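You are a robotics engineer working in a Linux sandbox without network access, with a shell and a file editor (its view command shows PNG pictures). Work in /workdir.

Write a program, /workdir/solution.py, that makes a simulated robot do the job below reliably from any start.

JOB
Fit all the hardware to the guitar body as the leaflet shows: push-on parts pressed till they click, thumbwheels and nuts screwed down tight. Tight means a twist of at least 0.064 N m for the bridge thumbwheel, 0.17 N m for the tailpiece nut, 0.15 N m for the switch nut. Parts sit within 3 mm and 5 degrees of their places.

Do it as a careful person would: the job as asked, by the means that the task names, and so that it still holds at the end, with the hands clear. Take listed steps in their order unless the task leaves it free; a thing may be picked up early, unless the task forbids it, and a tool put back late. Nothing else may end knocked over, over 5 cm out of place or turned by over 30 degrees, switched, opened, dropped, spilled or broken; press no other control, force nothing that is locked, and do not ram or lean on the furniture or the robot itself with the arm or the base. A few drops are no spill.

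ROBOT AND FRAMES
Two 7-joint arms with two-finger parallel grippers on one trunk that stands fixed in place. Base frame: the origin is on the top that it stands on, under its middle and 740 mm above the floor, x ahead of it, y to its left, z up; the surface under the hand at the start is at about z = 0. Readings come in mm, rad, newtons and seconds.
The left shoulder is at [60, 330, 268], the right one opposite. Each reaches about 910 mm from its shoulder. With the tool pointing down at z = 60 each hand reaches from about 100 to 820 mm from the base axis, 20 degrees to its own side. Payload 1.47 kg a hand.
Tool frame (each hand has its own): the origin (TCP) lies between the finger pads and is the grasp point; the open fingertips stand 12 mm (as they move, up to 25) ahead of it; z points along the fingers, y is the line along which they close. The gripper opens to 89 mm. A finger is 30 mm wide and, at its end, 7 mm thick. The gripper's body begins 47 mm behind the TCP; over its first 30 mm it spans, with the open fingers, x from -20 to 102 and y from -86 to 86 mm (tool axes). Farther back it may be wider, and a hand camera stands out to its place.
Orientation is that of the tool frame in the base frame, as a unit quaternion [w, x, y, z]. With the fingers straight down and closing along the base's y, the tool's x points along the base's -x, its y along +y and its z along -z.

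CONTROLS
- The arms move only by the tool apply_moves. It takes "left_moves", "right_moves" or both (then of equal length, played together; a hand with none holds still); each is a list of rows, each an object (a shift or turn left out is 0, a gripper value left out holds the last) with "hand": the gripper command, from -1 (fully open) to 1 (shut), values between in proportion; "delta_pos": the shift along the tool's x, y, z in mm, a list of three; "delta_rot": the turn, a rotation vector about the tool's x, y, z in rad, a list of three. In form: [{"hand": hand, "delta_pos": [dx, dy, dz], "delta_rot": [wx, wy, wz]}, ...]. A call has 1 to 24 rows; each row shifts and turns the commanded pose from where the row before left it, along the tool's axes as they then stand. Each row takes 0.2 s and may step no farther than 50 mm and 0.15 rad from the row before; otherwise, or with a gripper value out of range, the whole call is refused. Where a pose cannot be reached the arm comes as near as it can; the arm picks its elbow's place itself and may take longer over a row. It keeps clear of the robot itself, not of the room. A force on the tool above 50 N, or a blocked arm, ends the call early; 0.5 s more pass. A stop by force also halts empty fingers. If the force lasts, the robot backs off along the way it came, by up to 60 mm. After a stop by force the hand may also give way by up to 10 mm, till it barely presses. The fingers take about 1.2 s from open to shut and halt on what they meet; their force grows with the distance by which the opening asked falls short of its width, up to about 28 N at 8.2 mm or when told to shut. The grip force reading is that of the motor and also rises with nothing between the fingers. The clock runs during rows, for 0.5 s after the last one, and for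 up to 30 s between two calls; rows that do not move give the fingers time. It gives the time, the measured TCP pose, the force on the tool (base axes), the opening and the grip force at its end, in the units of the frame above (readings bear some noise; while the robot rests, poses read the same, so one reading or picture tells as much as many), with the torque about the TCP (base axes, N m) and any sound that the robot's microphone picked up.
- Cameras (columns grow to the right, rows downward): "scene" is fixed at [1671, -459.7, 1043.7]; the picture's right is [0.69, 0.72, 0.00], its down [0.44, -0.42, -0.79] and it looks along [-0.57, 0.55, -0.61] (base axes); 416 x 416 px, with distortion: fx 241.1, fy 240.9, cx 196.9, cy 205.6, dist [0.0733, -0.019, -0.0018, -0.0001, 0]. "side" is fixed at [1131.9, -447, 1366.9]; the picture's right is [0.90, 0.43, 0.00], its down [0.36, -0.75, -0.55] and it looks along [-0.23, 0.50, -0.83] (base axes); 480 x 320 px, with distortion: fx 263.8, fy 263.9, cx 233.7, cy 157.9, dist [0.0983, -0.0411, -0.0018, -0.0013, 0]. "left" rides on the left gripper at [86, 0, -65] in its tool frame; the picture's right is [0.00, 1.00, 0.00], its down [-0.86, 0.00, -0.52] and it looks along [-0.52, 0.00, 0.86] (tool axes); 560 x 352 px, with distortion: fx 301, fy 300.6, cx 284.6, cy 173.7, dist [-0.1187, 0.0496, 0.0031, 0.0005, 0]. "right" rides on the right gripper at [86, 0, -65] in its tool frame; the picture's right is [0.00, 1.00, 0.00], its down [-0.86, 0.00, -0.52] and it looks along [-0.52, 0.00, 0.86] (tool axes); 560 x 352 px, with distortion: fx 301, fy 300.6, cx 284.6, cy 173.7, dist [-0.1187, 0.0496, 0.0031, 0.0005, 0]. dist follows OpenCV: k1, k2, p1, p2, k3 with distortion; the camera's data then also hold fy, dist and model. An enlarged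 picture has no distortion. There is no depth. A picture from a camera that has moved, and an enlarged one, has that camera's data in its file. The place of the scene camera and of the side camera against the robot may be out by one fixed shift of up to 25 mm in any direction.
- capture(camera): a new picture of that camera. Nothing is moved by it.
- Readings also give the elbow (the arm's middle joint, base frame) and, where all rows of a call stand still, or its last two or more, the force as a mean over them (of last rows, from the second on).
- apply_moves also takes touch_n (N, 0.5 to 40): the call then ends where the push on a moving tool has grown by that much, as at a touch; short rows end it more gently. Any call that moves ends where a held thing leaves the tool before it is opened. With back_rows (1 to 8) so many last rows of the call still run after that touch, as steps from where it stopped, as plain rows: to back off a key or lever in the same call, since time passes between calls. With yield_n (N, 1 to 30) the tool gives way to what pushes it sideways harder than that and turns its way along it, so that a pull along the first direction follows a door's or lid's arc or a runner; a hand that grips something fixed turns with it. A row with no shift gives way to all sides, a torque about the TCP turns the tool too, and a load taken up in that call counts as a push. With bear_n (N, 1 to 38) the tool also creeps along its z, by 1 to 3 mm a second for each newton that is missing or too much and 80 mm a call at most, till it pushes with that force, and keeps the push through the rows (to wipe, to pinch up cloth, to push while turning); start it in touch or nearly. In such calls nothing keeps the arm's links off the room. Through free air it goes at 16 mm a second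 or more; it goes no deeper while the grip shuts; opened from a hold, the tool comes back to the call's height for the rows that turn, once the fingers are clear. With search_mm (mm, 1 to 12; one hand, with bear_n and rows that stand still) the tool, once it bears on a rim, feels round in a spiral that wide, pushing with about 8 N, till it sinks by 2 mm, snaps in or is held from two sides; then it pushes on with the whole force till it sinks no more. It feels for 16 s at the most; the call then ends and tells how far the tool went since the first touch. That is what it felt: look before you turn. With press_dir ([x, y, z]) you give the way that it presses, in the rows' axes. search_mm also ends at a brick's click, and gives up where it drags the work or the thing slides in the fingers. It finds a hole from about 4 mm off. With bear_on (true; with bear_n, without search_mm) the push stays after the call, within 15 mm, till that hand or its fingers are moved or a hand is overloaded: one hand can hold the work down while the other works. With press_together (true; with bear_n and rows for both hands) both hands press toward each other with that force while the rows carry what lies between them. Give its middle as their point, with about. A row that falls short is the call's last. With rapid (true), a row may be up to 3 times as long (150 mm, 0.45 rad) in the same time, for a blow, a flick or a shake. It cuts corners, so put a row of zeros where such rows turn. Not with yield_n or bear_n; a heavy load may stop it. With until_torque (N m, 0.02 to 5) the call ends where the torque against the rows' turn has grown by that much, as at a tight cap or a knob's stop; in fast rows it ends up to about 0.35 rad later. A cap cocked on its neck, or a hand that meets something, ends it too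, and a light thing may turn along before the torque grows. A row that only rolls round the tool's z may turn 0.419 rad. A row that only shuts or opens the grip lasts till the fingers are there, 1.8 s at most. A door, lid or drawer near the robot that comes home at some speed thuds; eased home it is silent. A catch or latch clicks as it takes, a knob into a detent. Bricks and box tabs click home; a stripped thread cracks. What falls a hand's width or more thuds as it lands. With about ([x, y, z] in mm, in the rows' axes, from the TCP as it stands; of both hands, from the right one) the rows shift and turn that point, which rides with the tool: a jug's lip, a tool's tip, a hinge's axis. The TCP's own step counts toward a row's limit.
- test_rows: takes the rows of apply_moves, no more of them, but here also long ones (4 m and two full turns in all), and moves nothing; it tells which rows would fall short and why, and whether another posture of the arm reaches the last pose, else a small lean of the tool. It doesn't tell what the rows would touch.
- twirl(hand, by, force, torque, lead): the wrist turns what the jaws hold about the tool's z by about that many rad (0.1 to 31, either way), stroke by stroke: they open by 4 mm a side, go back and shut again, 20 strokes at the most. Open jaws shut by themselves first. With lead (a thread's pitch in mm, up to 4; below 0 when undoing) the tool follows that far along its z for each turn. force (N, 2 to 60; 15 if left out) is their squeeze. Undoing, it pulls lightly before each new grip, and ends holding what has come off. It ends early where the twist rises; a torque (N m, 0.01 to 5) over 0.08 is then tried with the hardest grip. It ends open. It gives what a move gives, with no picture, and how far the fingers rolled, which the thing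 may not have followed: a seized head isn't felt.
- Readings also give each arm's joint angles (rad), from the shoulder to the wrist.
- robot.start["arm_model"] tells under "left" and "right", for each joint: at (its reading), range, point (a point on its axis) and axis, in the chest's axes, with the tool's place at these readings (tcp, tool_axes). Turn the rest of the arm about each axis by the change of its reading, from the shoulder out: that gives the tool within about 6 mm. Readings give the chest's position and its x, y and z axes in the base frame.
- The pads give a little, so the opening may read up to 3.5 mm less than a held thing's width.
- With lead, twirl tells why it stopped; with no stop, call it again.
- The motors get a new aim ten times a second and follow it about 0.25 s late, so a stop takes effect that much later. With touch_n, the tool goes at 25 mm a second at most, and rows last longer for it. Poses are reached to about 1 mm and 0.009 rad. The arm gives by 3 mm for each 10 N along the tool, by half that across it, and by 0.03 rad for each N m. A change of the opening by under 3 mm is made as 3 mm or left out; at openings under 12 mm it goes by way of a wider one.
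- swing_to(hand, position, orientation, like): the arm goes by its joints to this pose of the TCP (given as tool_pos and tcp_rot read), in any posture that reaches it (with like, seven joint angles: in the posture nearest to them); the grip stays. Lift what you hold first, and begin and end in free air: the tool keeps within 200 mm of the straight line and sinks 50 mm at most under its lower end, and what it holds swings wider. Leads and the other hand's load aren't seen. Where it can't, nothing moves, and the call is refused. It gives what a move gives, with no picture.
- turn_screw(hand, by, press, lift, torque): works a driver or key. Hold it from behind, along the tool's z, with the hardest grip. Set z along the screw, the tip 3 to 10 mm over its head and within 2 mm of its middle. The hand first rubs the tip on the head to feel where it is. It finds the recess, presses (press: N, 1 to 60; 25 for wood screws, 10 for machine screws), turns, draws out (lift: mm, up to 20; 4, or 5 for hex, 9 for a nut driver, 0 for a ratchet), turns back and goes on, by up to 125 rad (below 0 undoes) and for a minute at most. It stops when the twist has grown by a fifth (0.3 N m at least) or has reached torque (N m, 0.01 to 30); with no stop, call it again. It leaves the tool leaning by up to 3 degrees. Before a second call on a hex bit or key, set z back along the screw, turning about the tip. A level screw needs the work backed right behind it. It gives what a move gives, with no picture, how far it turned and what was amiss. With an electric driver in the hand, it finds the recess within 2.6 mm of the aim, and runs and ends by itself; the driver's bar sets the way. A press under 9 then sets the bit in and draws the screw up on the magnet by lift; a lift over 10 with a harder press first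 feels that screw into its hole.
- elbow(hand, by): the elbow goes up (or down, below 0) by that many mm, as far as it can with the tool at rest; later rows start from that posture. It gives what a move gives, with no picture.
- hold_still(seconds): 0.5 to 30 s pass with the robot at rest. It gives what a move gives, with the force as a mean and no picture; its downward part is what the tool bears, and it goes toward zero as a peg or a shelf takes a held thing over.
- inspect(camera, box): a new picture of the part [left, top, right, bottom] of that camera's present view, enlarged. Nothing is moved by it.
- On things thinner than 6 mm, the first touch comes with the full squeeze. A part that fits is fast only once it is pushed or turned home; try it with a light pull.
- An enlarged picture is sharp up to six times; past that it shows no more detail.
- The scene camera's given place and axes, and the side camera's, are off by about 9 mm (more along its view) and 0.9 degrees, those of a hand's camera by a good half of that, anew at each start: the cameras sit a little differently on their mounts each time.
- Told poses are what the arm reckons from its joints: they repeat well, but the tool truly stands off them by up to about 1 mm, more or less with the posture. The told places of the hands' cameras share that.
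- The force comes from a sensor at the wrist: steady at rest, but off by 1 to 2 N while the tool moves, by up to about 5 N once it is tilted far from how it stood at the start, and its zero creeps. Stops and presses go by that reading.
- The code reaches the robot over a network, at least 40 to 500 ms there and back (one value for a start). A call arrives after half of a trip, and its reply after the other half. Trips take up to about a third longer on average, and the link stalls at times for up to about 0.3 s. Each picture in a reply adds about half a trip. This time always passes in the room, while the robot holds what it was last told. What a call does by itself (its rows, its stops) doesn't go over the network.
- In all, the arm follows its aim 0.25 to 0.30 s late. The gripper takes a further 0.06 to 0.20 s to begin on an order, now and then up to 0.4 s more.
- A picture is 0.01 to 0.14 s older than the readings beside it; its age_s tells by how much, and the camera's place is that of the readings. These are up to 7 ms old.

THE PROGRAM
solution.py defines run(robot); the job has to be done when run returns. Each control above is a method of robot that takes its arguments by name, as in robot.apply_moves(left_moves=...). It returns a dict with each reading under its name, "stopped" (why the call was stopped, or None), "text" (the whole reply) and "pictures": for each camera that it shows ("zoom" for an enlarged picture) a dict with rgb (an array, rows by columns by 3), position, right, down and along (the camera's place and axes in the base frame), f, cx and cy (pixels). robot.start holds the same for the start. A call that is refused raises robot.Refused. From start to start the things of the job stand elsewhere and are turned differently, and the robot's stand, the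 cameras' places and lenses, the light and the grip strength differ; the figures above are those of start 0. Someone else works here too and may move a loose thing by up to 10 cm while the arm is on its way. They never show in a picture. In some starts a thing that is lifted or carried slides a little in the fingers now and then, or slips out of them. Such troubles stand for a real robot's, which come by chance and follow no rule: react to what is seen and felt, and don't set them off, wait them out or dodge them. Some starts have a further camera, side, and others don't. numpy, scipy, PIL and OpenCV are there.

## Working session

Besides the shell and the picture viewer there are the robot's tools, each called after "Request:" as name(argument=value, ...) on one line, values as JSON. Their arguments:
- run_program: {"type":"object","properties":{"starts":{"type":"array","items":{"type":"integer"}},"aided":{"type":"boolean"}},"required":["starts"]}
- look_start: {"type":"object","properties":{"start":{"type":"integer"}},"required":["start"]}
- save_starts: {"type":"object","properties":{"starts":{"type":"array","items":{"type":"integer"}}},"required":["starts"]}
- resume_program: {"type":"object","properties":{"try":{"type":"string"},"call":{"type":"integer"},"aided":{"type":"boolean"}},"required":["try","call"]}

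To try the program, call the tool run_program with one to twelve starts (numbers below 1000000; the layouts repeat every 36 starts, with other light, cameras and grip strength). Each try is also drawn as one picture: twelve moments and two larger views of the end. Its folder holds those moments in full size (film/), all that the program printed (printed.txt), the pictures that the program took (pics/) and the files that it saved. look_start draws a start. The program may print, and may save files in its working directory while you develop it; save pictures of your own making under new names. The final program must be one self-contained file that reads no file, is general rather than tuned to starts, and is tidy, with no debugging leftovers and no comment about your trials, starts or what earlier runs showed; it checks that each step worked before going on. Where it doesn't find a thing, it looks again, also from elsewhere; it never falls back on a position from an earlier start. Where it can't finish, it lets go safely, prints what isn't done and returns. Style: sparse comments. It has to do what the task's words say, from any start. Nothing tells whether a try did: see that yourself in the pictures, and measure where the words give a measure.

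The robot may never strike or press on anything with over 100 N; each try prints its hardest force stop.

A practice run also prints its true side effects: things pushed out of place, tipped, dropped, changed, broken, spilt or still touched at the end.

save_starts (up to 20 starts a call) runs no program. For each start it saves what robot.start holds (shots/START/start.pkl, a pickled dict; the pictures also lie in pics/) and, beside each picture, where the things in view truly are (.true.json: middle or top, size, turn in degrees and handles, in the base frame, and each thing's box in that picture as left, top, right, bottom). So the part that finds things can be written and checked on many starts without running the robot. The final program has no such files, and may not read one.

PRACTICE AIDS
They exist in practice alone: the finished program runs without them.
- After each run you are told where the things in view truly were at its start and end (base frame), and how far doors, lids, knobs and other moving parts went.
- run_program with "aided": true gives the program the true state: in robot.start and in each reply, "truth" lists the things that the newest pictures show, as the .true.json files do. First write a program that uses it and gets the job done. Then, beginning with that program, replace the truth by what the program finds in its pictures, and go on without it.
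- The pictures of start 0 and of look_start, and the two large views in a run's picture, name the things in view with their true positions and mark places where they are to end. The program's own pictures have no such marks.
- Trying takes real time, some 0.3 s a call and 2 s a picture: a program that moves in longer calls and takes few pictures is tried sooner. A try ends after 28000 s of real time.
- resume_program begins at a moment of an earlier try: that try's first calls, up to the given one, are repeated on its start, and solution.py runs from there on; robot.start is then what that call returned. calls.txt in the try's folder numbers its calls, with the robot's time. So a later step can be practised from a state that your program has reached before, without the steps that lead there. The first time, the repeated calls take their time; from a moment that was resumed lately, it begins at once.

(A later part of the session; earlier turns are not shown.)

```bash
cd /workdir && cat src/50_job.py src/90_run.py
```

```text
# ---------------------------------------------------------------- the job

RELAY, STRIP = (-10, 80), (21, 0)  # bare places on the guitar's top where a part can be set down
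CLEAR, LOOSE = 88, 46  # the heights that clear everything on the guitar and beside it
PROBES = raised(np.r_[[[0, 0]], circle(1.2, n=6)[[0, 3, 1, 4, 2, 5]], circle(2.3, n=9)], 0)


class Lost(Exception):
    pass


def grip_at(at, yaw, width, pitch=0.):
    """The tool's pose that has the fingertips at that point; their lower corner, if it is pitched."""
    R = down(yaw, pitch)
    return Pose(at - R @ [-15.5 * np.sign(pitch), 0, tip_depth(width)], R)


def lying_frame(kind, pose):
    """A level frame under a part that lies on its side, with x along its length."""
    along, middle = (pose.R[:, 0], kind.base / 2 * Z) if kind.period else (pose.R[:, 2], kind.middle)
    return flat(*pose(middle)[:2], kind.bottom(pose), heading(along))


def corner_grip(pose):
    """Takes the lying switch tip by the corner of the pads, so that pitching the hand stands it up."""
    return lying_frame(TIP, pose) @ grip_at([10, 0, 0.3], math.pi, TIP.width, -0.38)


def grips(kind, pose):
    """The width to close on, and the ways to take the part as it lies, each with a cost."""
    if kind is GUARD:
        return kind.width, [((x - 20) / 15, pose @ grip_at([x, -5.7, kind.hold], math.pi, kind.width, 0.3))
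                            for x in (20, 26, 32, 38)]
    frame, width, hold = pose, kind.width, kind.hold
    if kind is WASHER and abs(pose.p[2] - PEG) > 4:  # level pads ride up over it, their corners don't
        return width, [(0, grip_at(pose(hold * Z), yaw, width, 0.3)) for yaw in np.arange(0, 6.2, math.pi / 12)]
    if lying(pose):
        frame = lying_frame(kind, pose)
        width, hold = (kind.base, kind.width - 4) if kind.period else (kind.width, 2)
    elif not upright(pose):
        frames = [flat(*pose(kind.middle)[:2], kind.bottom(pose), yaw) for yaw in np.arange(0, 6.2, math.pi / 6)]
        return width, [(0, frame @ grip_at([-19, 0, 1], 0, width, -0.3)) for frame in frames]
    yaws = np.arange(0, 6.2, math.pi / 12 if is_round(kind, pose) else math.pi)
    offsets = np.array([0, 1, -1, 2, -2]) * (11 if kind.period else 5.5)
    return width, [((x / offsets[-1]) ** 2 * 0.6, frame @ grip_at(turn(yaw * Z) @ [x, 0, hold], yaw, width))
                   for yaw in yaws for x in offsets]


def clutter(view, kind, pose, width):
    """A measure of what else shows where the fingers of a grip would come down."""
    chart = Chart(view, pose(kind.middle), kind.radius + 45, pose(kind.middle)[2])
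    own = cv2.fillConvexPoly(np.zeros(chart.edges.shape, np.uint8),
                             cv2.convexHull(chart.cast(pose(kind.points)).round().astype(np.int32)), 1)
    foreign = (chart.edges > 0.45) & (cv2.dilate(own, np.ones((5, 5))) == 0)
    points, strength = chart.grid[foreign], (chart.edges[foreign] - 0.45) / 0.5

    def measure(grip):
        x, y = np.abs((points - grip([0, 0, 20])) @ turn(heading(grip.R[:, 1]) * Z))[:, [1, 0]].T
        under = ((20 - x) / 4).clip(0, 1) * ((width / 2 + 21 - y) / 9).clip(0, 1) * (y > width / 2 - 2)
        return (strength * under).sum() / 40

    return measure


class Job:
    def __init__(self, robot):
        self.robot = robot
        self.hands = Hand(robot, 'right'), Hand(robot, 'left')
        self.guitar, self.fitted, self.doubts = None, [], []
        self.patches, self.emptied, self.doubted, self.shunned, self.hint = [], [], [], [], None

    def use(self, hand):
        for other in self.hands:
            if other is not hand:
                other.park()
        return hand

    def hand_for(self, point, then=None):
        """The hand that reaches the point best; if both do, the one that reaches `then` best."""
        able = [hand for hand in self.hands if hand.reaches(point) and point[1] * hand.side > -140]
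        goal = then if then is not None and able else point
        return self.use(min(able or self.hands, key=lambda hand: distance(hand.shoulder, goal)))

    # ---- looking

    def begin(self):
        for hand in self.hands:
            hand.park()
        for hand in self.hands:
            for attempt in range(3):
                if attempt or self.guitar is None:
                    self.guitar = rough_guitar([View(self.robot.capture(camera='scene')['pictures']['scene'])])
                guitar = calibrate(self.use(hand), self.guitar(TOP * Z))
                if guitar:
                    self.guitar = guitar
                    break
            else:
                raise Lost('the guitar body was not found')
            for x in (410, 600):
                self.patches += self.scan(hand, [x, 360 * hand.side, 4])

    def scan(self, hand, station, pitch=0.45):
        """The patches in two pictures round the station."""
        station, patches = np.array(station, float), []
        self.use(hand).travel(hand.facing(station, down(math.pi, pitch), 400))
        for centre in station + np.outer([-105, 105], Y):
            view = self.covered(hand.zoom(centre + raised(oblong(250, 300), 0), 3), hand, self.fitted)
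            for spot in (centre[:2] + [x, y] for x in (-55, 55) for y in (-105, 0, 105)):
                levels = self.levels([*spot, 0], 50)
                patches += [Patch(view, np.r_[spot, z]) for z in (8, TOP) if z in levels]
        return patches

    def survey(self, shift, pitch):
        self.find_guitar(self.hands[0])
        self.patches, self.emptied = [], []
        for y, hand in zip((0, -360, 360), (self.hands[0], *self.hands)):
            for x in (410, 610):
                self.patches += self.scan(hand, [x + shift, y + 2 * shift, 4], pitch)

    def find_guitar(self, hand):
        for yaw in (0, -0.7, 0.7):
            centre = self.guitar(TOP * Z)
            self.use(hand).travel(hand.facing(centre, down(math.pi + yaw, 0.45), 400))
            view = self.covered(hand.look(), hand, [])
            pose, support = align(GUITAR, [view], rough_guitar([view]), [15, 15, 0, 0, 0, 5], (24, 16, 10, 6, 3))
            note('find guitar', pose.p, round(support, 2))
            if support > 0.45:
                self.guitar = pose
                return
        raise Lost('the guitar body is not to be seen')

    def covered(self, view, hand, seats):
        view.covers = view.covers + [(self.guitar @ seat.pose, seat.kind.planes, 1.5) for seat in seats]
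        if hand.load:
            view.covers.append((hand.pose @ hand.held, hand.load.planes, 2.5))
        return view

    def sight_guitar(self, hand, views, seats):
        """The guitar's pose as this arm reckons it from where it stands, or None if it isn't where it was."""
        views = [self.covered(copy.copy(view), hand, seats) for view in views]
        pose, _ = align(GUITAR, views[:1], self.guitar, [5, 5, 0, 0, 0, 2], (24, 12, 6))
        pose, support = align(GUITAR, views, pose, [2, 2, 0.3, 0, 0, 1], (8, 4, 3))
        note('guitar', pose.p, round(math.degrees(heading(pose.R[:, 0])), 2), 'support', round(support, 2))
        if support > 0.5:
            self.guitar = flat(*pose.p[:2], 0, heading(pose.R[:, 0]))
            return pose

    def sight_load(self, hand, view):
        """Checks how the part sits in the fingers."""
        kind, axes = hand.load, turn((heading(hand.pose.R[:, 1]) - math.pi / 2) * Z)
        pose, spin = hand.pose @ hand.held, 2 * (kind is GUARD)

        def best(starts, spread, reaches):
            return max((align(kind.shape, [view], pose.nudged(np.r_[axes @ [x, 0, z], axes @ [0, pitch, 0]]),
                              spread, reaches, axes) for x, z, pitch in starts), key=lambda f: f[1])

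        sunk, support = best([(0, 0, 0), (0, -5, 0)], [0.25, 1, 4, 0, 0.3, spin], (12, 6, 3))
        swung, better = best([(x, z, pitch) for x, z in ((0, 0), (0, -5), (5, 0), (-5, 0)) for pitch in (0, 20, -20)],
                             [4, 1, 4, 0, 8, spin], (20, 10, 5, 3))
        note('held', *[x for q, s in ((sunk, support), (swung, better)) for x in ((q.p - pose.p) @ hand.pose.R, round(turn_vector(q.R @ pose.R.T) @ hand.pose.R[:, 1], 2), round(s, 2))])
        moved = apart(swung, sunk) > 3 and better > support + (0.05 if kind.period else 0.12)
        hand.held = hand.pose.inverse() @ (swung if moved else sunk)
        if max(support, better) < 0.4:
            raise Trouble(f'the {kind.name} does not sit well in the fingers')

    def inside(self, point):
        """How far the point is within the guitar's outline."""
        return cv2.pointPolygonTest(BODY.astype(np.float32), self.guitar.inverse()(point)[:2].tolist(), True)

    def levels(self, point, margin):
        """The heights at which something may lie near the point."""
        inside = self.inside(point)
        return BENCH_LEVELS * (inside < margin) + GUITAR_LEVELS * (inside > -margin)

    def free(self, kind, point):
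        """Whether a loose part of that kind may be at this point."""
        local = self.guitar.inverse()(point)
        taken = [seat.pose.p for seat in self.fitted if seat.kind in [kind] + lookalikes(kind)]
        return (point[0] < 720 and abs(point[1]) < 600 and (point[0] > 320 or abs(point[1]) > 230)
                and all(distance(local[:2], place[:2]) > 9 for place in taken))

    def leads(self, kind):
        """Places to look at, the likeliest first, with the ways that the part may lie there."""
        hint, self.hint = self.hint, None
        if hint is not None:
            yield hint, kind.rolls
            yield from self.ranked(kind, self.scan(self.hand_for(hint), hint), kind.rolls, [], 3)
        yield from self.ranked(kind, self.patches, kind.rolls[:2] if kind in (TIP, BRIDGE) else (0,), self.emptied, 6)
        for shift, pitch in ((10, 0.45), (-15, 0.25)):
            self.survey(shift, pitch)
            yield from self.ranked(kind, self.patches, kind.rolls, [], 8)

    def ranked(self, kind, patches, rolls, passed, count):
        def near(spot, others):
            return sum(distance(spot[:2], other[:2]) < 15 for other in others)

        doubted, chosen = [spot for other, spot in self.doubted if other is kind], []
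        found = [(merit - 0.15 * near(spot, doubted), spot) for merit, spot in sightings(kind, patches, rolls)]
        for merit, spot in sorted(found, key=lambda f: -f[0]):
            if merit > 0.33 and len(chosen) < count and self.free(kind, spot) and not near(spot, passed + chosen):
                chosen.append(spot)
                note('lead', kind.name, spot, round(merit, 2))
                yield spot, rolls

    def find(self, seat):
        for spot, rolls in self.leads(seat.kind):
            found = self.examine(seat, spot, rolls)
            if found:
                return found
            self.doubted.append((seat.kind, spot))
        raise Lost(f'no loose {seat.kind.name} is to be seen')

    def examine(self, seat, spot, rolls):
        """Looks at the spot from above and from a slant; gives the hand, the part's pose and the view from above."""
        kind, hand = seat.kind, self.hand_for(spot, self.guitar(seat.pose.p))
        hand.travel(hand.facing(spot, down(hand.azimuth(spot) + math.pi, 0.45), 260 + 1.2 * max(0, 420 - spot[0])))
        above = hand.zoom(spot + raised(circle(kind.radius + 40), 0), 0)
        masked = self.covered(copy.copy(above), hand, self.fitted)
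        guesses = [guess for guess in candidates(kind, masked, spot, 25, rolls) if self.free(kind, guess[1].p)]
        note('above', [(round(m, 2), p(kind.middle).round()) for m, p in guesses[:3]])
        guesses = [pose for merit, pose in guesses if merit > max(0.3, guesses[0][0] - 0.25)]
        for _ in range(2):
            if not guesses:
                break
            middle = guesses[0](kind.middle)
            here = [guess for guess in guesses if distance(guess(kind.middle)[:2], middle[:2]) < 10]
            guesses = [guess for guess in guesses if guess not in here]
            width, grip = self.choose_grip(hand, kind, here[0], above)
            hand.open_to(width + 10)
            hand.travel(hand.eased(Pose([*middle[:2], CLEAR + 26], plumb(grip))))
            slanted = self.covered(hand.zoom(middle + raised(circle(kind.radius + 15), 0), 0), hand, self.fitted)
            pose = identify(kind, [masked, slanted], here, self.levels(middle, 20))
            if pose:
                return hand, pose, above

    # ---- handling

    def choose_grip(self, hand, kind, pose, view):
        width, ways = grips(kind, pose)
        bare = any(distance(pose(kind.middle), self.guitar([*spot, TOP + 7])) < 22 for spot in (RELAY, STRIP))
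        if bare and kind is TIP and lying(pose):
            ways.append((-3, corner_grip(pose)))
        crowding = clutter(view, kind, pose, width)
        known = self.guitar(np.concatenate([SOLID] + [seat.pose(seat.kind.shape.P) for seat in self.fitted]))
        known = np.concatenate([known[np.linalg.norm(known - pose.p, axis=1) < 90]]
                               + [washer(WASHER.shape.P) for washer in washer_near(view, kind, pose)])
        fingers = [finger(side, width + gap) for side in (1, -1) for gap in (0, 9)]

        def clash(grip):
            points = grip.inverse()(known)
            return max((1.5 - (points @ planes[:, :3].T + planes[:, 3]).max(1)).max(initial=0) for planes in fingers)

        def cost(way):
            own, grip = way
            onward = 0 if upright(pose) else self.stand(hand, kind, pose, grip.inverse() @ pose)[0]
            failed = sum(math.exp(-(apart(grip, other) / 25) ** 2) for other in self.shunned)
            obstacles = 0 if bare else crowding(grip) + 2 * clash(grip)
            return own + obstacles + hand.strain(grip) + onward * (own >= 0) + 2 * failed

        best = min(ways, key=cost)
        note('grip', 'own', round(best[0], 2), 'crowd', round(crowding(best[1]), 2), 'clash', round(clash(best[1]), 2), 'strain', round(hand.strain(best[1]), 2), 'roll', round(hand.roll(best[1]), 2))
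        return width, best[1]

    def pick(self, hand, kind, pose, view):
        width, grip = self.choose_grip(hand, kind, pose, view)
        self.hint = pose(kind.middle) - kind.middle
        self.shunned.append(grip)
        hand.open_to(width + 9)
        hand.glide(Pose([*grip.p[:2], max(hand.pose.p[2], grip.p[2] + 30)], grip.R))
        if self.inside(grip.p) < -60:
            hand.go(Pose([*grip.p[:2], max(LOOSE + 28, grip.p[2] + 15)], grip.R))
        if hand.feel(grip, 3):
            hand.bear(0)
            if hand.pose.p[2] - grip.p[2] > 3.5 + max(0, -kind.hold):
                self.draw_clear(hand, kind, pose)
                raise Trouble(f'something is in the way of the fingers at the {kind.name}')
            if kind is WASHER:
                hand.bear(7)
            else:
                hand.rise(0.5 + tip_depth(width) - tip_depth(hand.width))
        hand.shut()
        if not -4.5 < hand.width - width < 5:
            raise Trouble(f'the {kind.name} was not gripped')
        reached = grip @ Pose(grip.inverse()(hand.pose.p) * [1, 0, 1])
        hand.load, hand.span, hand.held = kind, hand.width, reached.inverse() @ pose
        self.shunned.pop()
        self.emptied += [self.hint] * (self.inside(pose.p) < 0)
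        for washer in washer_near(view, kind, pose):
            away = min((pose(kind.shape.P) - washer.p) * [1, 1, 0], key=np.linalg.norm)
            note('overhang', away)
            hand.go(hand.pose.shifted(unit(away) * max(0, WASHER.radius + 5 - np.linalg.norm(away)) + 0.5 * Z), step=3)

    def draw_clear(self, hand, kind, pose):
        """Pushes the part away from what a finger stands on, if that finger reaches it from there."""
        if hand.pose.p[2] - tip_depth(hand.width) < pose(kind.points)[:, 2].max() - 2:
            away = hand.free_side()
            hand.go(hand.pose.shifted(17 * away + 0.3 * Z), step=2, touch_n=15)
            self.hint = self.hint + 10 * away

    def carry(self, hand, goal):
        """Lifts the part clear and takes it to above the tool's pose `goal`."""
        def above(tool):
            return tool.shifted((CLEAR - hand.load.bottom(tool @ hand.held)) * Z)

        if distance(hand.pose.R[2], goal.R[2]) > 0.5:  # it travels upright and leans only when it is there
            for tool in (hand.pose, Pose(hand.pose.p, plumb(hand.pose)), Pose(goal.p, plumb(goal)), goal):
                hand.glide(above(tool).shifted(20 * Z))
        else:
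            hand.glide(above(hand.pose))
        hand.glide(above(goal))
        if abs(hand.width - hand.span) > 4:
            raise Trouble(f'the {hand.load.name} slipped from the fingers')

    def stand(self, hand, kind, pose, held):
        """The best way to set a part down on the guitar's top, as its cost and the tool's pose.

        One on its head is tipped onto its side; one on its side till it will fall on its foot, or else
        turned for a better grip."""
        if kind.period:
            spot, yaw, roll = (STRIP, math.pi / 2, 0.7 * np.sign(pose.R[2, 1])) if lying(pose) else (RELAY, 0, 0)
            ways = [(0, self.guitar @ flat(*spot, TOP, yaw + half) @ kind.resting(roll)) for half in (0, math.pi)]
        else:
            axis = unit(held.R[:, 2] * [1, 0, 1])
            held = Pose(held(kind.middle) - axis * kind.height / 2, np.c_[Y, np.cross(axis, Y), axis])
            rolls = {0: 0, 0.55: 20 if kind is TIP else 0.5, math.pi / 2: 3, 1.8: 4, 2: 4.5}
            ways = [(cost, self.guitar @ flat(*RELAY, TOP, yaw) @ kind.resting(way * roll))
                    for roll, cost in rolls.items() for way in (1, -1) for yaw in np.arange(0, 6.2, math.pi / 12)]
        tips, rated = raised(oblong(31, 1), tip_depth(kind.width)), []
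        for cost, rest in ways:
            tool = rest @ held.inverse()
            if tool.R[2, 2] < 0 and -0.5 < tool.R[2, 0] < 0.89:
                cost += hand.strain(corner_grip(rest)) if kind is TIP and lying(rest) else 0
                rated.append((cost + hand.strain(tool) + max(0, TOP - tool(tips)[:, 2].min()) / 5, tool))
        return min(rated, key=lambda r: r[0], default=(99, None))

    def set_down(self, hand):
        kind, pose = hand.load, hand.pose @ hand.held
        tool = self.stand(hand, kind, pose, hand.held)[1]
        if not tool:
            raise Trouble(f'the {kind.name} cannot be set down as it is held')
        self.carry(hand, tool)
        if not self.sight_guitar(hand, [hand.look()], self.fitted):
            self.find_guitar(hand)
        tool = self.stand(hand, kind, pose, hand.held)[1]
        if apart(hand.pose, Pose([*tool.p[:2], hand.pose.p[2]], tool.R)) > 8:
            self.carry(hand, tool)
        hand.go(tool.shifted(12 * Z))
        hand.feel(tool.shifted(-3 * Z))
        hand.bear(0.5)
        note('set down', kind.bottom(hand.pose @ hand.held))
        self.hint = np.r_[(hand.pose @ hand.held)(kind.middle)[:2], TOP]
        self.release(hand)
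        hand.go(hand.pose.shifted(-22 * hand.pose.R[:, 2] * (kind.period > 0 and lying(pose))), step=4)
        hand.rise(CLEAR + 35 - hand.pose.p[2])

    def release(self, hand):
        hand.open_to(hand.width + 7)
        hand.load = None

    def placing(self, hand, seat):
        """The seat's pose in the guitar's frame, turned as suits the hand."""
        back = hand.held.inverse()
        spots = [seat.pose @ flat(0, 0, 0, yaw) for yaw in np.arange(0, 6.2, seat.kind.period or math.pi / 12)]
        return min(spots, key=lambda spot: hand.strain(self.guitar @ spot @ back))

    def can_fit(self, hand, seat):
        tool = self.guitar @ self.placing(hand, seat) @ hand.held.inverse()
        nearer = hand.side * self.guitar(seat.pose.p)[1] >= 0
        lean = {TIP: 1.35, GUARD: 0.6, WASHER: 0.6}.get(seat.kind, 0.3)
        slack = 45 if nearer or seat.kind is GUARD else 5
        return -tool.R[2, 2] > math.cos(lean) and hand.stretch(tool) < REACH + slack

    def fetch(self, seat):
        """Gets the part into a hand that can fit it, by way of the guitar's top if need be."""
        for _ in range(4):
            hand, pose, view = self.find(seat)
            self.pick(hand, seat.kind, pose, view)
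            if self.can_fit(hand, seat):
                return hand
            self.set_down(hand)
        raise Trouble(f'no grip on the {seat.kind.name} suits its place')

    # ---- fitting

    def insert(self, hand, seat):
        """Puts the held part onto its post; gives the seat's pose as this arm reckons it."""
        kind, spot, guitar = seat.kind, self.placing(hand, seat), self.guitar

        def tool(z):
            return guitar @ spot.shifted((z - seat.home) * Z) @ hand.held.inverse()

        for _ in range(4):
            self.carry(hand, tool(CLEAR))
            both = np.r_[(hand.pose @ hand.held)(kind.points), (guitar @ spot)(kind.points)]
            views = [hand.look(), hand.zoom(both, 10)]
            self.sight_load(hand, views[1])
            if not self.can_fit(hand, seat):
                raise Trouble(f'the {kind.name} has turned in the fingers')
            guitar = self.sight_guitar(hand, views, self.fitted)
            if not guitar:
                self.find_guitar(hand)
                guitar = self.guitar
            if apart(hand.pose, tool(CLEAR)) > 15:
                continue
            if self.probe(hand, seat, tool(0), guitar.p[2]):
                return guitar @ spot
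        raise Trouble(f'the {kind.name} does not go onto its post')

    def probe(self, hand, seat, base, level):
        """Feels round till the part sinks onto its post. The tool's pose `base` puts it at the guitar's `level`."""
        def height():
            return seat.kind.bottom(hand.pose @ hand.held) - level

        def lower(offset):
            hand.go(hand.pose.shifted(max(0, top + 2 - height()) * Z), base.shifted(offset + (top + 3) * Z))
            hand.feel(base.shifted(offset + (seat.home - 2) * Z))
            note('probe', offset[:2], 'off', ((hand.pose.p - base.p) @ turn(heading(hand.pose.R[:, 1]) * Z - math.pi / 2 * Z))[:2] * [-1, 1], 'proud', round(height() - seat.rests, 1))

        top, goal, hand.heard = seat.meets, seat.rests + 2, False
        hand.go(base.shifted((top + 9) * Z))
        if top - seat.rests < 6:  # it sinks so little that the post's top has to be felt first
            lower(4 * base.R[:, 1])
            hand.bear(0)
            if seat.kind is TIP:  # what it hangs lower than it seemed, it is farther along the line of sight
                sight = hand.pose(hand.held.p) - hand.pose(CAMERA.p)
                base = base.shifted(np.clip(height() - top, -3, 5) * (sight / sight[2] - Z))
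            top, goal = max(top, height()), height() - 1.5
        for offset in PROBES:
            lower(offset)
            before = math.inf
            while goal - 0.5 < height() < before - 1 and not hand.heard:
                before = height()
                hand.bear(6)
                if goal - 0.5 < height() < before - 1:
                    hand.bear(0)
                    hand.feel(hand.pose.shifted((seat.home - 2 - height()) * Z))
                note('  eased', round(height() - seat.rests, 1))
            hand.bear(0)
            if abs(hand.width - hand.span) > 4:
                raise Trouble(f'the {seat.kind.name} slipped from the fingers')
            if height() < max(goal, (2 * seat.rests + seat.meets) / 3) or hand.heard:
                return True
        return False

    def screw(self, hand, seat, place, proud):
        """Turns the part down till the twist is reached."""
        kind = seat.kind

        def effort(yaw):
            return hand.strain(Pose(place.p, down(yaw))) + apart(hand.pose, Pose(hand.pose.p, down(yaw))) / 200

        yaw = min(np.arange(0, 6.2, 0.1), key=effort)
        grip = grip_at(place.p + (proud + kind.hold) * Z, yaw, kind.width)
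        hand.open_to(kind.width + 7)
        hand.glide(grip.shifted(max(0, hand.pose.p[2] - grip.p[2]) * Z))
        hand.feel(grip, 3)
        hand.shut()
        if abs(hand.width - kind.width) > 4:
            return False
        hand.bear(4)
        left = 2 * math.pi * (proud + 2.5)
        while left > 1:
            reply = self.robot.twirl(hand=hand.name, by=min(left, 25), force=20, torque=seat.torque, lead=1)
            stopped = hand.read(reply)
            if stopped:
                return 'torque' in stopped
            left -= max(1, reply['fingers rolled'])
        return False

    def press(self, hand, seat, place, proud):
        """Pushes the part home with the fingertips, till it clicks if it is one that does."""
        kind = seat.kind
        gap = {RING: 42, WASHER: 17}.get(kind, 0)
        yaws = heading(place.R[:, 0]) + np.arange(0, 6.2, math.pi if kind.period else math.pi / 12)
        tool = min((grip_at(place(kind.height * Z), yaw, gap) for yaw in yaws), key=hand.strain)
        hand.glide(tool.shifted(max(proud + 15, hand.pose.p[2] - tool.p[2]) * Z))
        hand.open_to(gap)
        hand.go(tool.shifted((proud + 5) * Z))
        if not hand.feel(tool.shifted(-4 * Z)):
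            return False
        for force in (13, 23, 33, 42) if seat.clicks else (9,):
            hand.bear(force)
            if hand.heard:
                break
        note('pressed', force, 'heard', hand.heard, 'proud', round(hand.pose.p[2] - tool.p[2], 1))
        hand.bear(0)
        return hand.heard or not seat.clicks

    def withdraw(self, hand, seat):
        hand.rise(max(CLEAR + 26, seat.rests + seat.kind.height + 50) - hand.pose.p[2])

    def check(self, hand, seat):
        """The seat's pose and how far the part stands proud of it, as seen; None if the part isn't there."""
        self.withdraw(hand, seat)
        hand.open_to(60)
        view = hand.look()
        guitar = self.sight_guitar(hand, [view], self.fitted + [seat])
        if not guitar:
            self.find_guitar(hand)
            guitar, view = self.guitar, hand.zoom((self.guitar @ seat.pose)(seat.kind.points), 20)
        place = guitar @ seat.pose
        if seat.kind is RING:
            self.covered(view, hand, [s for s in self.fitted if s.kind is not RING])
        pose, support = max((align(seat.kind.shape, [view], place.shifted(z * Z), [0.1, 0.1, 3, 0, 0, 0], (6, 3))
                             for z in (0, 4, 8)), key=lambda f: f[1])
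        note('check', 'proud', (pose.p - place.p), 'support', round(support, 2), 'colour', round(seat.kind.likeness([view], pose), 2))
        return (place, pose.p[2] - place.p[2]) if support > 0.45 else None

    def fit_part(self, seat):
        hand = self.fetch(seat)
        place = self.insert(hand, seat)
        proud, heard = seat.kind.bottom(hand.pose @ hand.held) - place.p[2], hand.heard
        self.release(hand)
        self.hint = np.r_[place.p[:2], TOP]
        for _ in range(3):
            if seat.torque:
                fast = self.screw(hand, seat, place, max(0, proud))
            elif not seat.clicks and proud < 2:
                fast = True
            else:
                self.withdraw(hand, seat)
                hand = self.use(hand) if hand.reaches(place.p) else self.approach(place)
                hand.heard = heard
                fast = self.press(hand, seat, place, max(0, proud))
                heard = hand.heard
            seen = self.check(hand, seat)
            if not seen and not (fast and (seat.torque or seat.clicks)):
                raise Trouble(f'the {seat.kind.name} is not on its place')
            place, proud = seen or (place, 0)
            if fast and proud < 2.5:
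                break
        else:
            self.doubts.append(f'the {seat.kind.name} may not be fully home')
        self.fitted.append(seat)
        self.hint, self.shunned = None, []

    def approach(self, place):
        hand = self.hand_for(place.p)
        hand.travel(Pose([*place.p[:2], CLEAR + 26], down(hand.azimuth(place.p) + math.pi)))
        return hand

    def recover(self):
        """Leaves both hands empty and clear."""
        for hand in self.hands:
            if hand.load and abs(hand.width - hand.span) < 4:
                try:
                    self.set_down(hand)
                except Trouble as trouble:
                    print(f'Letting go: {trouble}.')
            if hand.load:
                point = (hand.pose @ hand.held).p
                self.hint, hand.load = np.r_[point[:2], TOP if self.inside(point) > 0 else 4], None
            if hand.pose.p[2] < CLEAR + 26:
                hand.open_to(hand.width + 7)
                hand.rise(CLEAR + 26 - hand.pose.p[2])

    def work(self, seats):
        self.begin()
        for seat in seats:
            note('==', seat.kind.name, seat.pose.p)
            for attempt in range(9):
                try:
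                    self.fit_part(seat)
                    break
                except Trouble as trouble:
                    print(f'Trying again: {trouble}.')
                    self.recover()
                if attempt == 4 and self.hint is not None:
                    self.doubted += [(seat.kind, self.hint)] * 2
                    self.hint = None
            else:
                raise Lost(f'the {seat.kind.name} could not be fitted')


def run(robot):
    job = Job(robot)
    try:
        job.work(LEAFLET)
    except (Lost, Trouble, robot.Refused) as trouble:
        print(f'Stopping: {trouble}.')
        job.recover()
    for hand in job.hands:
        hand.park()
    left = job.doubts + [f'{seat.kind.name} not fitted' for seat in LEAFLET if seat not in job.fitted]
    print('Not done: ' + '; '.join(left) + '.' if left else 'All the hardware is fitted.')
```

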